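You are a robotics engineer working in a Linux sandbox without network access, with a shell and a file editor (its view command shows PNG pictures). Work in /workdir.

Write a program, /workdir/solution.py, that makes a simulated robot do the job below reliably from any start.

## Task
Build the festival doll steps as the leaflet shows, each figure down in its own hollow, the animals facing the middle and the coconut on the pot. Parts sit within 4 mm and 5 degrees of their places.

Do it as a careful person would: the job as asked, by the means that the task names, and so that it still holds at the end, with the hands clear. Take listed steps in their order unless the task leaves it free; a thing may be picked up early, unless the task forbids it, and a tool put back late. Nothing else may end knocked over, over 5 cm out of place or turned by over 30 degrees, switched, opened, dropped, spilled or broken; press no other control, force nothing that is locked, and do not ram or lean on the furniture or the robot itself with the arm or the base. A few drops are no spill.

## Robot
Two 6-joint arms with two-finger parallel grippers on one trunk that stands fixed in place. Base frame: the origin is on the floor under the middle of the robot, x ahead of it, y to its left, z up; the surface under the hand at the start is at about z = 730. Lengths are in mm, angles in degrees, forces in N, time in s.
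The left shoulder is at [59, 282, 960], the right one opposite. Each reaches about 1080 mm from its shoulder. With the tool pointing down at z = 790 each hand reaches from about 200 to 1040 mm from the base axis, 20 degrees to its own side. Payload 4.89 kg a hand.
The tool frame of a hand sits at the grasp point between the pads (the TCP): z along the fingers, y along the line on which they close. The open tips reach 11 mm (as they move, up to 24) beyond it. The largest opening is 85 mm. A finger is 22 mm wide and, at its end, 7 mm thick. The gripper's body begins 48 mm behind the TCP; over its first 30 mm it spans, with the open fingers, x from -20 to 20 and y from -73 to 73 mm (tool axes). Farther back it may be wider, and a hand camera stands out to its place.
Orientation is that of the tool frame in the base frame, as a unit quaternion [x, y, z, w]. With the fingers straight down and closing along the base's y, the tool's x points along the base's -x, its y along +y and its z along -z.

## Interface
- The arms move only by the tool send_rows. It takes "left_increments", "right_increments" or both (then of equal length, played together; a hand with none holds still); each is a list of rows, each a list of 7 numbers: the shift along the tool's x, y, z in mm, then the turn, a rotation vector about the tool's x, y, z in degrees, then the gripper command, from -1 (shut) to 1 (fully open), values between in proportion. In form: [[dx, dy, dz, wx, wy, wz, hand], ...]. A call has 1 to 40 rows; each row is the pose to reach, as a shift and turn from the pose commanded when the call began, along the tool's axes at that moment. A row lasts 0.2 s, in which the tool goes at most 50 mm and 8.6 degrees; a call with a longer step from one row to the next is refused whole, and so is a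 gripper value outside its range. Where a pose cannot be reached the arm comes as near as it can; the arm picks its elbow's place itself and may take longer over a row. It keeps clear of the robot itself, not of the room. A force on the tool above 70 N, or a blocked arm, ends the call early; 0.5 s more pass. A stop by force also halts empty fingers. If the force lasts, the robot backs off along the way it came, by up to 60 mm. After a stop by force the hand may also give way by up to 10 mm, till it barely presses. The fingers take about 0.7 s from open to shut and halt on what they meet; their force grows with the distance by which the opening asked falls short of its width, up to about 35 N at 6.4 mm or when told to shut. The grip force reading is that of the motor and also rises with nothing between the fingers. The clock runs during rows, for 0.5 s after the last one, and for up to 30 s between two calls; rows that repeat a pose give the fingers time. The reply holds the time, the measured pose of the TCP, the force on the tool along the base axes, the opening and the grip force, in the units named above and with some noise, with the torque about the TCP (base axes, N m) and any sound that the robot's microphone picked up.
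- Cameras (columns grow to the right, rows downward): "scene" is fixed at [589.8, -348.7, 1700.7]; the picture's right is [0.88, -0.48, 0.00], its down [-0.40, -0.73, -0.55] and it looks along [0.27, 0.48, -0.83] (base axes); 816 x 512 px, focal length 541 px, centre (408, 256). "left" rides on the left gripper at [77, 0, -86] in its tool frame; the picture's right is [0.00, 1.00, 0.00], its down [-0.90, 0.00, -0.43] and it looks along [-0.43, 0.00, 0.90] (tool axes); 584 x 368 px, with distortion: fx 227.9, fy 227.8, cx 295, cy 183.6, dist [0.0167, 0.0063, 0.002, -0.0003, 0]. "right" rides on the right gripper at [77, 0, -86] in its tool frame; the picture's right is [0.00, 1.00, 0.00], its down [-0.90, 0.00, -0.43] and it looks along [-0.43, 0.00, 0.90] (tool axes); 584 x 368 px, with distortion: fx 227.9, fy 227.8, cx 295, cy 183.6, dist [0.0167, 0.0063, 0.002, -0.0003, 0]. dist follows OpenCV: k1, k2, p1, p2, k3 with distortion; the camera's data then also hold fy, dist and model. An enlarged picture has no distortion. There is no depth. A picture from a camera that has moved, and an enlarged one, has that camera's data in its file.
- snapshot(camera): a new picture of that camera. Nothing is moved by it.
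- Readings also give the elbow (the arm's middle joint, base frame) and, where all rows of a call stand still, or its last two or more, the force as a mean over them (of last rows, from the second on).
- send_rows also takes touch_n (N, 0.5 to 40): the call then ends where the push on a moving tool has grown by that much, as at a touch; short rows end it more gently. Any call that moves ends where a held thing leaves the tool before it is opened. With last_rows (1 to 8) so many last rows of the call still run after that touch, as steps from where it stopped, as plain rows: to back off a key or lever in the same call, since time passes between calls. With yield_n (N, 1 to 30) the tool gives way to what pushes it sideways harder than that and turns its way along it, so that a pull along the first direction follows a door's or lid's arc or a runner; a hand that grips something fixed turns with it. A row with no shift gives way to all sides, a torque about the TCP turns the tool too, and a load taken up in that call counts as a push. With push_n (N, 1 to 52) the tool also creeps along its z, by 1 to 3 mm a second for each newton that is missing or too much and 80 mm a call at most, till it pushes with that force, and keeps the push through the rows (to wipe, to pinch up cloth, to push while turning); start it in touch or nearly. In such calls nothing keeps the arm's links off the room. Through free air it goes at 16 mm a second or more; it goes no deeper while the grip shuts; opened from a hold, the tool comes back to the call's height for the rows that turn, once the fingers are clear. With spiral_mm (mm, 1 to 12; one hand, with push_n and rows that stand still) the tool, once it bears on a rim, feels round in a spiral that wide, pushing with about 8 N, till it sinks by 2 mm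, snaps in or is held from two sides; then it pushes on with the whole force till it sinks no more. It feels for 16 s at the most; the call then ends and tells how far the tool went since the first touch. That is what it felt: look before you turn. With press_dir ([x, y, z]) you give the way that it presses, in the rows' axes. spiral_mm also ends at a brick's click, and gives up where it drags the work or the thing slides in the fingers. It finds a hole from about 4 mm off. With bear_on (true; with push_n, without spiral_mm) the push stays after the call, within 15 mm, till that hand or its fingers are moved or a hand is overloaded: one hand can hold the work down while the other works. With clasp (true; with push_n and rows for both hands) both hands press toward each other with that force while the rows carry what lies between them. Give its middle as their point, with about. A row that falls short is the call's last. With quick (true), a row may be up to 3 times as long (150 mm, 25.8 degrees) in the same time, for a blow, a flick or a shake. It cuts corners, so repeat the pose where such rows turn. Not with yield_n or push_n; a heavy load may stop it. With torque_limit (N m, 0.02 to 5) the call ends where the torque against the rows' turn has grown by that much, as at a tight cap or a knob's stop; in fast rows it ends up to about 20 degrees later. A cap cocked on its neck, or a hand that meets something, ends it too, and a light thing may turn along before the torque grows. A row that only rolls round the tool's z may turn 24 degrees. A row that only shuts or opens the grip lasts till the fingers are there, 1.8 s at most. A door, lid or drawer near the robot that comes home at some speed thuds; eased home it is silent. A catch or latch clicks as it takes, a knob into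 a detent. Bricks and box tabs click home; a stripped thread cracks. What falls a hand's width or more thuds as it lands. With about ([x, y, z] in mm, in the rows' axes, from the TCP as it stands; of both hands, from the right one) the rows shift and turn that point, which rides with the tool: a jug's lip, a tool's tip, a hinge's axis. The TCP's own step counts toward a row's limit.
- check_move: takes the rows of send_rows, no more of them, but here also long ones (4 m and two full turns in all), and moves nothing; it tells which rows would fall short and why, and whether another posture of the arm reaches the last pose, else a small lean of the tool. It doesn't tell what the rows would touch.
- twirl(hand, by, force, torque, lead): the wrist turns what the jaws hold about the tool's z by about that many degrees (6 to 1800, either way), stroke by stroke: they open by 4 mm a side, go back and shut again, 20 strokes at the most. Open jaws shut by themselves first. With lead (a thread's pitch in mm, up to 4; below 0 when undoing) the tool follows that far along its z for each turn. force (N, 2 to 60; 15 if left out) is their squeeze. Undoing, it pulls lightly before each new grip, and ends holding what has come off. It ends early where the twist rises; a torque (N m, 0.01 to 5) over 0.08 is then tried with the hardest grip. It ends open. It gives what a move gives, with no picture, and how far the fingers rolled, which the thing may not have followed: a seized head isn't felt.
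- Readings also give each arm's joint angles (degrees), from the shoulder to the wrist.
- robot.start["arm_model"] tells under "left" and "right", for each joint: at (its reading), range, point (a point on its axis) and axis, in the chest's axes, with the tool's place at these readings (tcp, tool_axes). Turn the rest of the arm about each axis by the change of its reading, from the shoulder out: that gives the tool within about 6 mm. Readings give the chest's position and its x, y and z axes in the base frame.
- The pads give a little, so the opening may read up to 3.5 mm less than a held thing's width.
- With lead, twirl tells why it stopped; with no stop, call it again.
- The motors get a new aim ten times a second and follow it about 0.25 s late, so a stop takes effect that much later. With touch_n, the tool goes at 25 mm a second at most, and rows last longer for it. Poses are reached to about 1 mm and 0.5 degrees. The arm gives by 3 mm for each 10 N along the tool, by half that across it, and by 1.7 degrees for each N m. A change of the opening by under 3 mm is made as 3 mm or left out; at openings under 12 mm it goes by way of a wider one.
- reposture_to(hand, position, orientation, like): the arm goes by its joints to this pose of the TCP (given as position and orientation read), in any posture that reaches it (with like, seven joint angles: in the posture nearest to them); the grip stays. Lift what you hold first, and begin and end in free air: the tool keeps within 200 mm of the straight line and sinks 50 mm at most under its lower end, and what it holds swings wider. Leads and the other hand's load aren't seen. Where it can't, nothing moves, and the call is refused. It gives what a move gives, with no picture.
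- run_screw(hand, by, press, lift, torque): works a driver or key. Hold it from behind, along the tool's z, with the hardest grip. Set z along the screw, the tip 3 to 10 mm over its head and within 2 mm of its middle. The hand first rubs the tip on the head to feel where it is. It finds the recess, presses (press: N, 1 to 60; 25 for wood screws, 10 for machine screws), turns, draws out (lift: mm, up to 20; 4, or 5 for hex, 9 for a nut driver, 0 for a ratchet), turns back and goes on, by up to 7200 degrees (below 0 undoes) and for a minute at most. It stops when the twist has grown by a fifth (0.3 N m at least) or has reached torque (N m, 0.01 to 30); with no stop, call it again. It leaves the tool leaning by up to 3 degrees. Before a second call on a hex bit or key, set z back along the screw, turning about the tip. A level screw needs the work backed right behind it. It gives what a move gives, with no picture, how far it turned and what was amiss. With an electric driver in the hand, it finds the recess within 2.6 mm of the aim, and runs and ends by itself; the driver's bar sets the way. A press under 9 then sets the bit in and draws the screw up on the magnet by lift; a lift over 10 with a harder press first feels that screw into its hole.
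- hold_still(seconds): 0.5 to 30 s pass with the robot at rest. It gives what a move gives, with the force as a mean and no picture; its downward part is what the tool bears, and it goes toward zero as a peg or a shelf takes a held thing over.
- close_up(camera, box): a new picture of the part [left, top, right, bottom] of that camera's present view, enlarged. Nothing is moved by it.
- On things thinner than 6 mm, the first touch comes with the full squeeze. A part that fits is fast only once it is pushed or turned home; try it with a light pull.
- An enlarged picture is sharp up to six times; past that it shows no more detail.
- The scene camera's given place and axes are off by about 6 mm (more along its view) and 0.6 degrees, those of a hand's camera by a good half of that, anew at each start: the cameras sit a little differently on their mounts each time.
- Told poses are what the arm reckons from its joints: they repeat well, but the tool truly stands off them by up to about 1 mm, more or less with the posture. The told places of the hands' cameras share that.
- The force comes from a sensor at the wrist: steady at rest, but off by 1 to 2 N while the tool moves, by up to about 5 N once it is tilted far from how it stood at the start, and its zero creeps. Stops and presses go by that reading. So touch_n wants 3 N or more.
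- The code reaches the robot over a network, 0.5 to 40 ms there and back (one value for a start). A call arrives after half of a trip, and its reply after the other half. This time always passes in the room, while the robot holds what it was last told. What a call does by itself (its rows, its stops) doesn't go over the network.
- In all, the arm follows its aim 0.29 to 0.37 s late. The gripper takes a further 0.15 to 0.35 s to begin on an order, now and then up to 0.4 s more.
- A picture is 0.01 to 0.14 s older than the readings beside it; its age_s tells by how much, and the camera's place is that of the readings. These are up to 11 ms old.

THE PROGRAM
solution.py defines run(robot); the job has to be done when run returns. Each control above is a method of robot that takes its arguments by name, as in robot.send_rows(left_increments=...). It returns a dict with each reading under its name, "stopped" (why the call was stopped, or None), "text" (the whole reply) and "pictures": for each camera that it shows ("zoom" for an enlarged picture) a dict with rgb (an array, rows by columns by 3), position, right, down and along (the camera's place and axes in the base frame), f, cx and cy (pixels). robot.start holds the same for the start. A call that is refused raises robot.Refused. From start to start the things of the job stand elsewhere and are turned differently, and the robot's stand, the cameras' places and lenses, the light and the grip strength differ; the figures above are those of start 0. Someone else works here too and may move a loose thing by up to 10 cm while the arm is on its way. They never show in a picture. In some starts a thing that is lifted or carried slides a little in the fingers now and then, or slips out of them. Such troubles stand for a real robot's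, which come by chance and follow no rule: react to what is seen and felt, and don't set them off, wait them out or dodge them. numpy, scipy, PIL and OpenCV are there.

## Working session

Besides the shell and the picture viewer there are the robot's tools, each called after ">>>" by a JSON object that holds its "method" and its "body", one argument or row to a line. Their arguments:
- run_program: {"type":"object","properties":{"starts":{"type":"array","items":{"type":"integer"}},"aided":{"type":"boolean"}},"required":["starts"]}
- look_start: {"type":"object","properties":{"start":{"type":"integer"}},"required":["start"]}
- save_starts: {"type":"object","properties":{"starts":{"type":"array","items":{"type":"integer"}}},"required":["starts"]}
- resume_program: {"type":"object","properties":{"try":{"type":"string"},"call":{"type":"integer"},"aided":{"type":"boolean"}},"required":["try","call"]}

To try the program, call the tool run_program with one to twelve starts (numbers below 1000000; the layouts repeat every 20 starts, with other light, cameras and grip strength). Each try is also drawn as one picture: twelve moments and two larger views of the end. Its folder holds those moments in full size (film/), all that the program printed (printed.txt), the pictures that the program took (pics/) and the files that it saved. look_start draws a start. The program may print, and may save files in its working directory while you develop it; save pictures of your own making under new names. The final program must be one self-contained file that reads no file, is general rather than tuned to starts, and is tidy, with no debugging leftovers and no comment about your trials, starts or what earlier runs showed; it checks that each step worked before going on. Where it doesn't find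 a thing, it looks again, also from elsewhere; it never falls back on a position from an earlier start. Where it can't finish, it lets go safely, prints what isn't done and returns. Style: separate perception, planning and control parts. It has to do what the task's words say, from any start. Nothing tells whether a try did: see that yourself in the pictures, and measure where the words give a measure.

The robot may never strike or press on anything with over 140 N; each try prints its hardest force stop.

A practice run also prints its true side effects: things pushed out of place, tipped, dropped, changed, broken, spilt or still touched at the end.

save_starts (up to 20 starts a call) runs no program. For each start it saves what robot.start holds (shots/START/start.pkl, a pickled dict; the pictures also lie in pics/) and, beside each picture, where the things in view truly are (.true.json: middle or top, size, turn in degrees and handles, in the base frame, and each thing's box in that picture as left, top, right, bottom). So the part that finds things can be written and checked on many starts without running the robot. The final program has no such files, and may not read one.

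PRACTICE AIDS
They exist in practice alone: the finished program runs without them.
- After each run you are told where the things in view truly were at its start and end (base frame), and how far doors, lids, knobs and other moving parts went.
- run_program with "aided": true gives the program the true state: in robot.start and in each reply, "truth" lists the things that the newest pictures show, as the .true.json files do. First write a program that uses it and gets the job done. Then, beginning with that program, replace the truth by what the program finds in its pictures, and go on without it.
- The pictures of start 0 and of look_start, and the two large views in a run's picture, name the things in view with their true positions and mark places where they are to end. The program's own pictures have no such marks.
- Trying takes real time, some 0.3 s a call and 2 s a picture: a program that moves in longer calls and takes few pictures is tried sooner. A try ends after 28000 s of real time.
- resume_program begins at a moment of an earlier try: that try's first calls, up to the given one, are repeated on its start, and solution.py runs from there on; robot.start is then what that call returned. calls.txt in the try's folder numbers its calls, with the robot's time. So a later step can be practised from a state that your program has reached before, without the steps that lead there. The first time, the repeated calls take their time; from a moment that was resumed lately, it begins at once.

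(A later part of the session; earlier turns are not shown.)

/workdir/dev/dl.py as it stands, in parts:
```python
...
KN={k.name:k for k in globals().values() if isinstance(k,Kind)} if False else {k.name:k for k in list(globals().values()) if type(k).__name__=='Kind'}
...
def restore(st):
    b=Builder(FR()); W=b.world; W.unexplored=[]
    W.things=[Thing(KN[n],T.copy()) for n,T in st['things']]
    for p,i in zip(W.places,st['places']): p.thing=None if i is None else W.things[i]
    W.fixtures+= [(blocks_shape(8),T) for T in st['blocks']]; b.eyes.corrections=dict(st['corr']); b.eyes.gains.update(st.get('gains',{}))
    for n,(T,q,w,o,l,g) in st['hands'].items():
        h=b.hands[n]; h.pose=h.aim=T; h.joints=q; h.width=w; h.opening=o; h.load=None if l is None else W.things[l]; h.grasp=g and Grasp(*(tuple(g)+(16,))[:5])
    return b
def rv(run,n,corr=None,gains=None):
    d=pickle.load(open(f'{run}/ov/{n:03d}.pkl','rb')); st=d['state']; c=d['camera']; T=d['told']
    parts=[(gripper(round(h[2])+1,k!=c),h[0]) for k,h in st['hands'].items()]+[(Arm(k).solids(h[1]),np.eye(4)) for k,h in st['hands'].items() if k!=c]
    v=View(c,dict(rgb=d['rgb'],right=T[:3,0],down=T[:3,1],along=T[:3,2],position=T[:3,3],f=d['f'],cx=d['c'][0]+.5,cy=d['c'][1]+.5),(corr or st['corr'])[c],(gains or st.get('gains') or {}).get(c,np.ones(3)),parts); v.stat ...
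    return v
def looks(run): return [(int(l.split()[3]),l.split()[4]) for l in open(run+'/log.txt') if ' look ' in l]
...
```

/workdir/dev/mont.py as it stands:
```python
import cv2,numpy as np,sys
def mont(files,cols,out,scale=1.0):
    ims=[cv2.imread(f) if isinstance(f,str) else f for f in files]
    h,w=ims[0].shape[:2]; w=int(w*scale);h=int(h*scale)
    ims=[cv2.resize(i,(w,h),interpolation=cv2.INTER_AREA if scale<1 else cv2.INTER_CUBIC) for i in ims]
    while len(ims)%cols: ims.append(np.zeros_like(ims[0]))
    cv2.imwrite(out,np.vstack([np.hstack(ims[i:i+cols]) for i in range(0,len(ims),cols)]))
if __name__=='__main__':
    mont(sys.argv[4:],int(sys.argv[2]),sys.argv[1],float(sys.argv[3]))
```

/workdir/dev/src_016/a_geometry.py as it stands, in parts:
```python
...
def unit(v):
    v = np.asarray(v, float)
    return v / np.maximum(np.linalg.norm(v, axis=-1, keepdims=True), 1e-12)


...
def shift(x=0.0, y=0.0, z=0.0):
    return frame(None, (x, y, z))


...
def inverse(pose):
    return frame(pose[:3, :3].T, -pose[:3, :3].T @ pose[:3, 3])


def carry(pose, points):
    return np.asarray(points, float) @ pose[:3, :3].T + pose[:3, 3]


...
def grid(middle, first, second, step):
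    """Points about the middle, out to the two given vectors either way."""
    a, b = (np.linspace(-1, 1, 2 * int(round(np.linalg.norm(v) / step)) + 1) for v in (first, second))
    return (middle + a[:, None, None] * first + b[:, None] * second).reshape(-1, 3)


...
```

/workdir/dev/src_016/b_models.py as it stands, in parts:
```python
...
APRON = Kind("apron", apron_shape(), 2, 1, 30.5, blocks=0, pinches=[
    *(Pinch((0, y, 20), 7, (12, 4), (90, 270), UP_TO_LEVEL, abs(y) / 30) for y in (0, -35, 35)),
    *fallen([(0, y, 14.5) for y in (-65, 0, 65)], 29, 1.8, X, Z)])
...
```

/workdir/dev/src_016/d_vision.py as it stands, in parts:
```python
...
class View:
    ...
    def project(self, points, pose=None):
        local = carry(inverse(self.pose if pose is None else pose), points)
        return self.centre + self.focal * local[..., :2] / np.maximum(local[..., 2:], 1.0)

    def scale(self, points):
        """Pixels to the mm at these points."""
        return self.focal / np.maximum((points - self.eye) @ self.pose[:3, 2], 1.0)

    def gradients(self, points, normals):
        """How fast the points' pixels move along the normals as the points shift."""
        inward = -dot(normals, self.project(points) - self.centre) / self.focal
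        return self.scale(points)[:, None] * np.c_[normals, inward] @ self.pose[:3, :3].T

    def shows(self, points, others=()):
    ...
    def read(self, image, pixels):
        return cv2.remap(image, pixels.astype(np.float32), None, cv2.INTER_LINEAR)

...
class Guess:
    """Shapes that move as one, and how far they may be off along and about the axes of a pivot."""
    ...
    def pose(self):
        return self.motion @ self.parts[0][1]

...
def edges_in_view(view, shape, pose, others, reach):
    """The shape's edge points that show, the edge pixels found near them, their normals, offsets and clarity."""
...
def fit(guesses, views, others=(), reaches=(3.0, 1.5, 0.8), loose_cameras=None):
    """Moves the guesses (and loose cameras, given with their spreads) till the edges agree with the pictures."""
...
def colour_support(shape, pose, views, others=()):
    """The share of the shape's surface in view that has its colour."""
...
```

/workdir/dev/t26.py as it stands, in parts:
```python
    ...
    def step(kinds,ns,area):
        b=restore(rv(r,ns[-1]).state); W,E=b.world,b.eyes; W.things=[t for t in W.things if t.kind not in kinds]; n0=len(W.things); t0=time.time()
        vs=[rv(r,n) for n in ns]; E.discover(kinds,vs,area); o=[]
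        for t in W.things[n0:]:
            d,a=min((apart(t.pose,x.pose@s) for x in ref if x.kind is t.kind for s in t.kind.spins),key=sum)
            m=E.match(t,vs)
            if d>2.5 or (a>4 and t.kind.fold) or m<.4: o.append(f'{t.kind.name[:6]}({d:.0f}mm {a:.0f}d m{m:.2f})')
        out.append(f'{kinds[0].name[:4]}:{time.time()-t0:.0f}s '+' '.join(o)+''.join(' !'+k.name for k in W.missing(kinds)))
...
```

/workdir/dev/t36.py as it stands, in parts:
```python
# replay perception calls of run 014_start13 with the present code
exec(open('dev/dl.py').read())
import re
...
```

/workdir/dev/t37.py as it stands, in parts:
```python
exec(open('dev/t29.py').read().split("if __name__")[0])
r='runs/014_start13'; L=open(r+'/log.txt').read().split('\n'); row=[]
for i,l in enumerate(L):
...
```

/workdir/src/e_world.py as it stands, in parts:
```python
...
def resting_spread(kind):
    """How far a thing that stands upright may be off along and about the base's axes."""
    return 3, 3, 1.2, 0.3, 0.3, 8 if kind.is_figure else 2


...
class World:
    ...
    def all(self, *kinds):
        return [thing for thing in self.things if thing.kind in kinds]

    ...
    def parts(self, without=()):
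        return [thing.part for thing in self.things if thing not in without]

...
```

View /workdir/view/a.png

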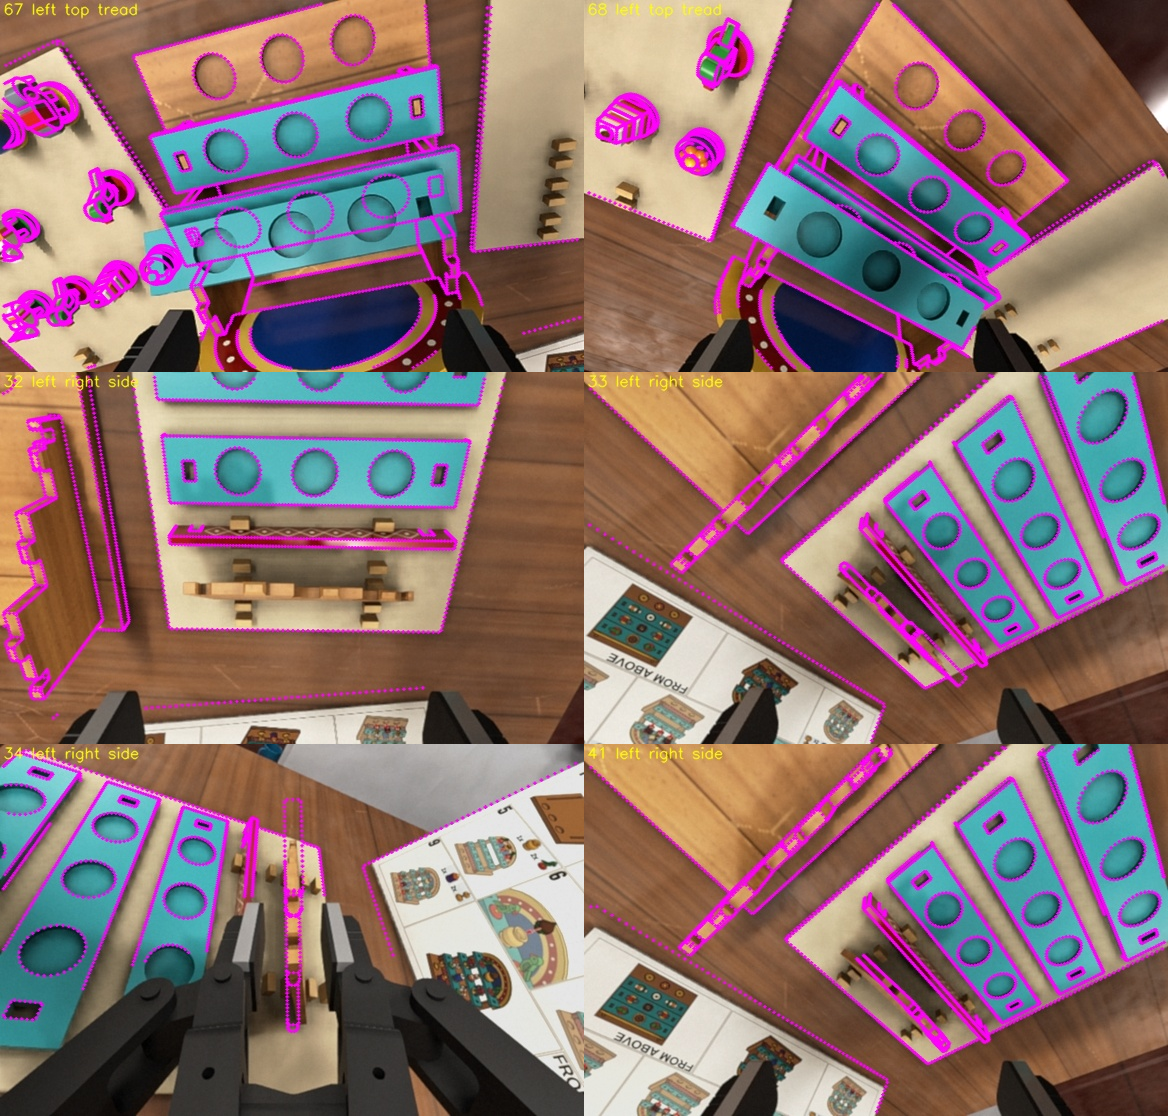

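```bash
cd /workdir; awk '/FILL right parrot/,/FILL coconut/' runs/016_start26/log.txt | grep -v " look \|gone \[\]\| slide " | cut -c1-170 | head -48; echo; awk '/FILL arch/,/FILL apron/' runs/016_start28/log.txt | cut -c1-190 | grep -v " slide " | head -50
```

```text
 411.7 c179 ==== FILL right parrot cpu138
 411.7 c179  reach right parrot (786 69 765 t30 a106) w 21.4 g13.2
 430.2 c180   travel right 2 (791 52 797 t30 a106) e52 err0.6
 430.2 c181   locate parrot True 0.62 [1.3 0.3 -1.5 1.2 0.2 0.3] (746.8 67.6 747.2 y94.3 l103.7) true[-1.8 -0.8  0. ]y95.0
 435.6 c184   close True w21.7/21.4 [-0.3, -1.3, 1.7]
 436.9 c185  set_down
 445.3 c186   travel right 3 (774 -10 794 t25 a-43) e65 err0.7
 445.3 c187   inhand True 0.6 [1.2 -1.0 -0.4 -2.1 -1.1 -1.3]
 452.0 c190  reach left parrot (802 4 773 t16 a65) w 32.9 g15.6
 471.3 c191   travel right 2 (479 -439 1030 t0 a135) e116 err2.0
 478.5 c192   travel left 3 (799 -6 807 t17 a65) e45 err1.1
 478.5 c193   locate parrot True 0.67 [-1.2 0.7 -0.2 3.3 3.4 -0.5] (806.5 11.7 755.2 y-58.4 l103.9) true[1.  0.4 0.7]y-58.0
 484.6 c196   close True w32.5/32.9 [-1.6, -1.0, 0.0]
 485.8 c197  set_down
 496.9 c198   travel left 4 (749 444 795 t16 a-174) e73 err0.7
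 496.9 c199   inhand True 0.64 [0.1 -0.5 0.2 0.1 -0.4 0.7]
 503.2 c202  reach left parrot (749 444 772 t16 a-175) w 32.9 g15.6
 521.8 c204   locate parrot True 0.62 [-1.1 -1.8 -0.4 5.1 -3.0 -0.3] (739.1 443.4 754.5 y61.7 l103.5) true[-0.8  0.4  0.6]y62.0
 526.9 c207   close True w32.5/32.9 [-0.4, -0.2, 0.3]
 528.1 c208  set_down
 530.9 c209   travel left 2 (750 445 796 t16 a-174) e73 err0.4
 530.9 c210   inhand True 0.63 [0.8 0.1 0.7 0.4 -0.0 -0.2]
 537.7 c213  reach left parrot (749 444 773 t16 a-175) w 32.9 g15.6
 554.2 c214   travel left 2 (759 444 808 t16 a-174) e70 err0.5
 554.2 c215   locate parrot True 0.61 [-1.3 -1.6 -0.6 5.0 -2.9 -0.3] (739.3 443.3 754.7 y61.2 l103.6) true[-0.9  0.7  0.4]y62.0
 559.5 c218   close True w32.5/32.9 [-1.1, 0.1, 0.2]
 560.8 c219  set_down
 563.4 c220   travel left 2 (750 445 796 t16 a-175) e73 err0.1
 563.4 c221   inhand True 0.65 [0.7 0.3 0.9 0.5 -0.0 -0.4]
 569.4 c224  reach left parrot (749 444 773 t16 a-174) w 32.9 g15.6
 586.2 c225   travel left 2 (759 445 808 t16 a-174) e70 err0.5
 586.2 c226   locate parrot True 0.61 [-1.4 -1.4 -1.4 5.3 -3.0 -0.6] (739.0 443.6 754.5 y61.2 l103.6) true[-0.6  0.4  0.6]y62.0
 591.5 c229   close True w32.5/32.9 [-0.7, -0.2, 0.3]
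 592.8 c230  set_down
 595.5 c231   travel left 2 (750 445 795 t16 a-174) e73 err0.4
 595.5 c232   inhand True 0.65 [0.8 0.4 0.5 0.6 -0.0 0.0]
 601.6 c235  reach left parrot (749 444 773 t16 a-175) w 32.9 g15.6
 620.3 c237   locate parrot True 0.61 [-1.4 -1.7 -1.1 5.7 -3.0 -0.4] (738.8 443.5 754.4 y61.1 l103.7) true[-0.5  0.3  0.8]y62.0
 626.2 c240   close True w32.5/32.9 [-1.0, -0.6, 0.3]
 627.5 c241  set_down
 630.7 c242   travel left 2 (749 444 796 t16 a-174) e74 err0.2
 630.7 c243   inhand True 0.62 [0.4 -0.5 0.7 0.2 0.5 1.2]
 636.9 c246  reach left parrot (750 444 773 t16 a-176) w 32.9 g15.6
 655.9 c247   travel left 2 (760 444 808 t16 a-176) e70 err0.8
 655.9 c248   locate parrot True 0.62 [-1.5 -1.7 -0.5 5.4 -3.3 -0.1] (739.6 443.4 754.7 y61.7 l103.5) true[-1.3  0.3  0.4]y62.0
 660.9 c251   close True w32.5/32.9 [-0.8, -0.2, 0.1]
 662.2 c252  set_down
 665.0 c253   travel left 2 (750 444 796 t16 a-174) e74 err0.5

 179.6 c74  ==== FILL arch cpu68
 179.6 c74   reach right arch (958 -206 797 t60 a89) w 7 g4.9
 184.7 c75    travel right 3 (958 -237 814 t60 a89) e30 err1.2
 184.7 c76    look 35 right f311
 184.7 c76    locate arch False 0.23 [0.0 0.0 0.0 -0.0 -0.0 0.0] (960.3 -92.7 739.2 y-1.0 l0.1) true[-1.3 -0.3 -1.7]y-91.0
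 184.7 c76    TROUBLE reach_for the arch is not where it was
 184.7 c76   search
 189.8 c77    travel left 2 (480 520 1029 t0 a0) e115 err0.9
 194.8 c78    travel right 3 (882 -121 1020 t5 a20) e25 err0.4
 194.8 c79    look 36 right f346
 197.9 c80    travel right 2 (916 -216 1002 t15 a70) e33 err0.6
 197.9 c81    look 37 right f367
 197.9 c81    gone [] 
 197.9 c81    discover arch (960.3 -92.6 738.9 y-1.0 l0.5) 0.58 true[-1.  -0.7 -1.5]y-91.0
 197.9 c81   reach right arch (958 -205 797 t60 a89) w 7 g4.9
 214.2 c82    travel right 2 (957 -237 815 t59 a89) e31 err0.6
 214.2 c83    look 38 right f312
 214.2 c83    locate arch True 0.28 [0.9 -0.1 -0.6 -0.1 -0.1 -0.7] (961.2 -92.6 738.3 y-1.7 l0.6) true[-1.7 -0.7 -0.8]y-91.0
 214.2 c84    look 39 right f233
 214.2 c84    gone [] cow0.43 tow0.54 arc0.39
 220.1 c86    close True w7.2/7.0 [3.3, 2.7, 2.8]
 221.4 c87   put
 225.9 c88    travel right 3 (908 102 928 t60 a88) e27 err0.6
 228.7 c89    travel left 2 (581 261 1036 t35 a-10) e126 err0.6
 228.7 c90    look 40 right f234
 228.7 c91    look 41 left f793
 228.7 c91    inhand False 0 [0.0 0.0 0.0 0.0 -0.0 -0.0]
 228.7 c91    measure [1, 1] 0.36 0.74 held [-0.8 0.7 0.2 0.6 0.1 0.3] seat [0.5 0.3 -1.9 0.2 0.4 -0.0] off [-10.8 1.3 39.5 0.3 0.0 0.6]
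 238.9 c95    look 42 right f259
 238.9 c95    seated arch False 0.25 seat [-0.1 -1.2 0.6 0.1 -0.1 -0.3] off [-0.6 2.6 0.4 0.0 -0.2 0.2] true[-0.  -1.8 -1.1]y-93.0
 238.9 c95    TROUBLE put the arch did not stay in its place
 238.9 c95   search
 244.3 c96    travel right 2 (479 -440 1029 t0 a-90) e117 err1.6
 247.0 c97    travel left 2 (841 235 1020 t5 a-12) e53 err1.0
 247.0 c98    look 43 left f382
 250.2 c99    travel left 2 (818 136 1002 t15 a37) e58 err0.6
 250.2 c100   look 44 left f344
 250.2 c100   gone [] 
 250.2 c100   discover arch (923.6 213.7 834.0 y-3.5 l0.9) 0.65 true[-0.  -1.4 -2.5]y-93.0
 250.2 c100 ==== FILL apron cpu102
```

```bash
cd /workdir; ls runs/016_start26/ov/*.jpg | wc -l; awk '/FILL right parrot/,/FILL coconut/' runs/016_start26/log.txt | grep " look " | head -3; awk '/FILL left parrot/,/FILL right parrot/' runs/016_start26/log.txt | grep -v " slide " | cut -c1-150 | head -24; python3 dev/mont.py view/a.png 2 1 runs/016_start28/ov/035.jpg runs/016_start28/ov/040.jpg runs/016_start28/ov/041.jpg runs/016_start28/ov/042.jpg
```

```text
173
 430.2 c181   look 78 right f480
 430.2 c182   look 79 right f233
 445.3 c187   look 80 right f384
 334.4 c146 ==== FILL left parrot cpu106
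 334.4 c146  reach left parrot (784 15 790 t19 a-136) w 21.4 g2.1
 342.3 c147   travel left 4 (793 24 826 t19 a-136) e43 err0.3
 342.3 c148   look 62 left f554
 342.3 c148   locate parrot True 0.61 [-0.6 -0.8 -0.5 -0.1 -0.1 -4.3] (773.3 10.3 738.1 y9.0 l0.6) true[-0.3  1.2 -0.1]y11.0
 342.3 c149   look 63 left f233
 342.3 c149   gone [] tow0.48
 347.9 c151   close True w21.7/21.4 [-0.1, 0.4, 0.4]
 349.2 c152  put
 352.1 c153   STOPPED stopped in row 9 (left hand): the held thing left the tool; the commanded pose is now the measured one
 352.1 c153   TEXT heard: thud
 352.1 c153   check_grip w0.0/21.7
 353.5 c154   TROUBLE put the parrot slipped out of the fingers
 353.5 c154  search
 355.6 c155   travel left 2 (781 81 932 t5 a-24) e63 err0.7
 355.6 c156   look 64 left f380
 355.6 c157   look 65 left f414
 355.6 c158   look 66 left f524
 355.6 c159   look 67 left f458
 359.3 c160   travel left 2 (750 32 922 t15 a25) e70 err0.5
 359.3 c161   look 68 left f410
 359.3 c162   look 69 left f396
 359.3 c163   look 70 left f503
 359.3 c164   look 71 left f593
```

View /workdir/view/a.png

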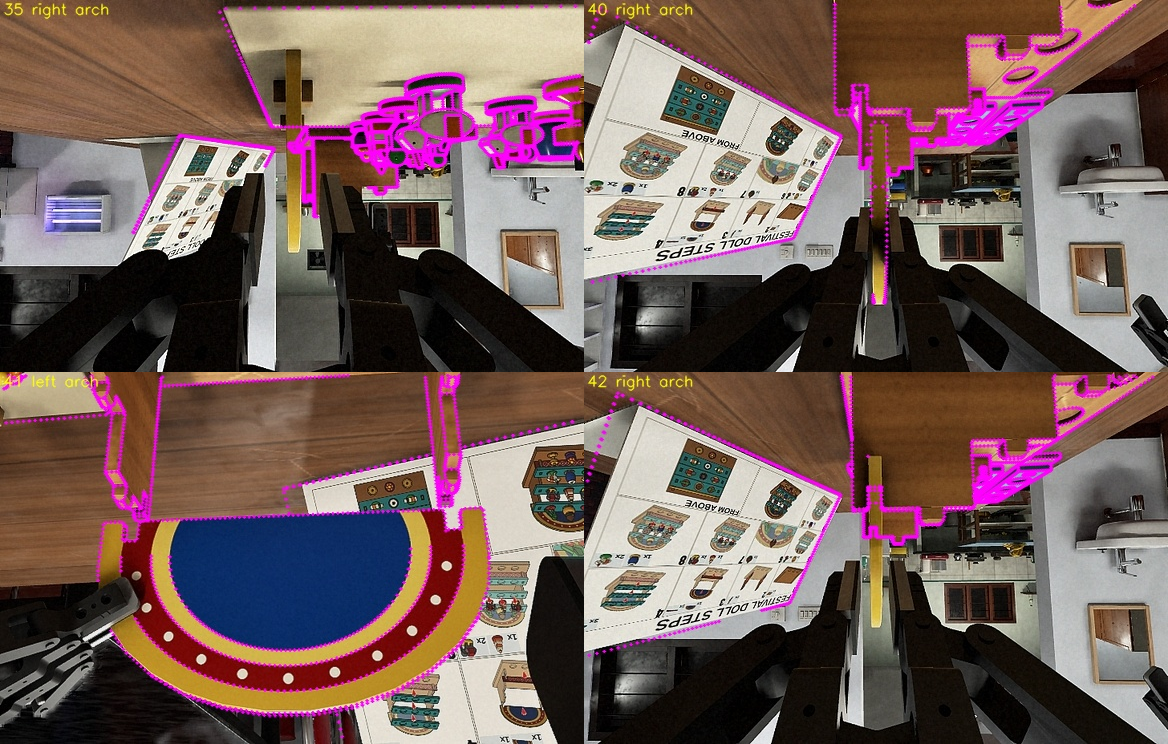

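```bash
cd /workdir; cat > dev/t41.py <<'E'
exec(open('dev/dl.py').read())
def brk(shape,pose,view,others):
    e=edges_in_view(view,shape,pose,others,3*shape.tolerance)
    points,_,normals,offsets,clarity=e
    slack=np.hypot(0.8,2*shape.tolerance*view.scale(points)); w=(unit(view.gradients(points,normals))@pose[:3,:3])**2
    s=clarity*np.exp(-0.5*(offsets/slack)**2)
    return 'n%d all %.2f clar %.2f tot %s share %s col %.2f'%(len(s),s.mean(),clarity.mean(),w.sum(0).round(0),(s@w/w.sum(0)).round(2),colour_support(shape,pose,[view],others))
for r,n,k in (('28',35,'arch'),('28',38,'arch'),('28',40,'arch'),('28',41,'arch'),('28',42,'arch'),('23',43,'apron'),('23',45,'apron'),('23',46,'apron'),('21',30,'side'),('21',27,'side'),('21',28,'side')):
    v=rv('runs/016_start'+r,n); b=restore(v.state); W=b.world; h=b.hands[v.camera]
    t=next((h.load for h in b.hands.values() if h.load),None) or min(W.all(KN[k]),key=lambda t:np.linalg.norm(t.middle-h.pose[:3,3]))
    g=Guess([t.part],shift(*t.middle),resting_spread(t.kind)); fit([g],[v],W.parts([t]),(3,2,1.2,.8))
    print(r,n,k,g.step.round(1),brk(t.kind.shape,g.pose,v,W.parts([t])))
E
python3 dev/t41.py
```

```text
28 35 arch [-0.3  1.  -0.8 -0.  -0.2 -0.3] n99 all 0.81 clar 0.90 tot [91.  1.  8.] share [0.84 0.77 0.53] col 0.40
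28 38 arch [ 0.8  0.  -0.6 -0.1 -0.1 -0.7] n200 all 0.86 clar 0.92 tot [192.   1.   8.] share [0.87 0.79 0.64] col 0.39
28 40 arch [-0.7  0.2  0.3 -0.   0.   0.3] n58 all 0.82 clar 0.88 tot [52.  0.  6.] share [0.87 0.86 0.37] col 0.30
28 41 arch [-0.2  0.4  2.1  0.2  0.2 -0.2] n537 all 0.81 clar 0.89 tot [ 23. 188. 326.] share [0.88 0.83 0.79] col 0.69
28 42 arch [-0.2  1.2 -0.3 -0.1 -0.2 -0.2] n94 all 0.90 clar 0.93 tot [86.  1.  8.] share [0.93 0.76 0.53] col 0.41
23 43 apron [-1.1  0.  -1.6 -0.  -0.   0. ] n152 all 0.86 clar 0.96 tot [152.   0.   0.] share [0.86 0.85 0.85] col 0.91
23 45 apron [ 0.2 -0.   0.1  0.  -0.   0.1] n80 all 0.86 clar 0.92 tot [80.  0.  0.] share [0.86 0.87 0.86] col 0.80
23 46 apron [0.1 1.8 0.5 0.3 0.1 0.5] n209 all 0.26 clar 0.35 tot [120.  32.  57.] share [0.24 0.48 0.2 ] col 0.64
21 30 side [ 0.8  0.2 -0.   0.3  0.1  0.5] n260 all 0.69 clar 0.83 tot [ 56. 194.  10.] share [0.61 0.71 0.75] col 0.95
21 27 side [ 0.2 -0.2 -0.3 -0.5  0.1  0. ] n189 all 0.55 clar 0.65 tot [ 42. 134.  14.] share [0.53 0.55 0.57] col 0.87
21 28 side [ 4.1  3.2 -0.6  1.3 -0.  -0.7] n347 all 0.71 clar 0.88 tot [123. 114. 110.] share [0.7  0.72 0.7 ] col 0.85
```

```bash
cd /workdir; cat > dev/t42.py <<'E'
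exec(open('dev/dl.py').read())
# rectified face views of the apron
rows=[]
for r in ('016_start20','016_start24','016_start26','014_start13'):
    run='runs/'+r; out=[]
    for k,c in looks(run):
        if k<8 or k>110: continue
        v=rv(run,k); b=restore(rv(run,max(k,23)).state)
        for t in b.world.all(APRON):
            d=unit(carry(inverse(t.pose),v.eye)-APRON.shape.middle)
            P=carry(t.pose,grid(np.array([3.6*np.sign(d[0]),0,15]),100*Y,12*Z,6)); sh=v.shows(P,b.world.parts([t])).mean()
            if sh>.55: out.append((abs(d[0])*v.scale(t.middle)*sh,k,v,t,np.sign(d[0])))
    for sgn in (-1,1):
        o=[e for e in out if e[4]==sgn]
        if not o: continue
        sc,k,v,t,s=max(o,key=lambda e:e[0]); Z_=4.5
        y,z=np.meshgrid(np.arange(-125,125,1/Z_),np.arange(36,-6,-1/Z_)); P=carry(t.pose,np.stack([np.full_like(y,3.5*s),y,z],-1))
        im=v.read(np.clip(v.rgb*(255/np.percentile(v.rgb.max(2),95)),0,255).astype('u1')[...,::-1].copy(),v.project(P))
        for yy in range(-120,121,20): cv2.line(im,(int((yy+125)*Z_),0),(int((yy+125)*Z_),8),(0,255,255))
        for zz in (0,14.5,29): cv2.line(im,(0,int((36-zz)*Z_)),(30,int((36-zz)*Z_)),(0,255,255))
        cv2.putText(im,'%s %d s%d %.2f'%(r,k,s,sc),(40,24),0,.5,(0,255,255)); rows.append(im)
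cv2.imwrite('view/a.png',np.vstack(rows[:6]))
E
python3 dev/t42.py
```

```text
(no output)
```

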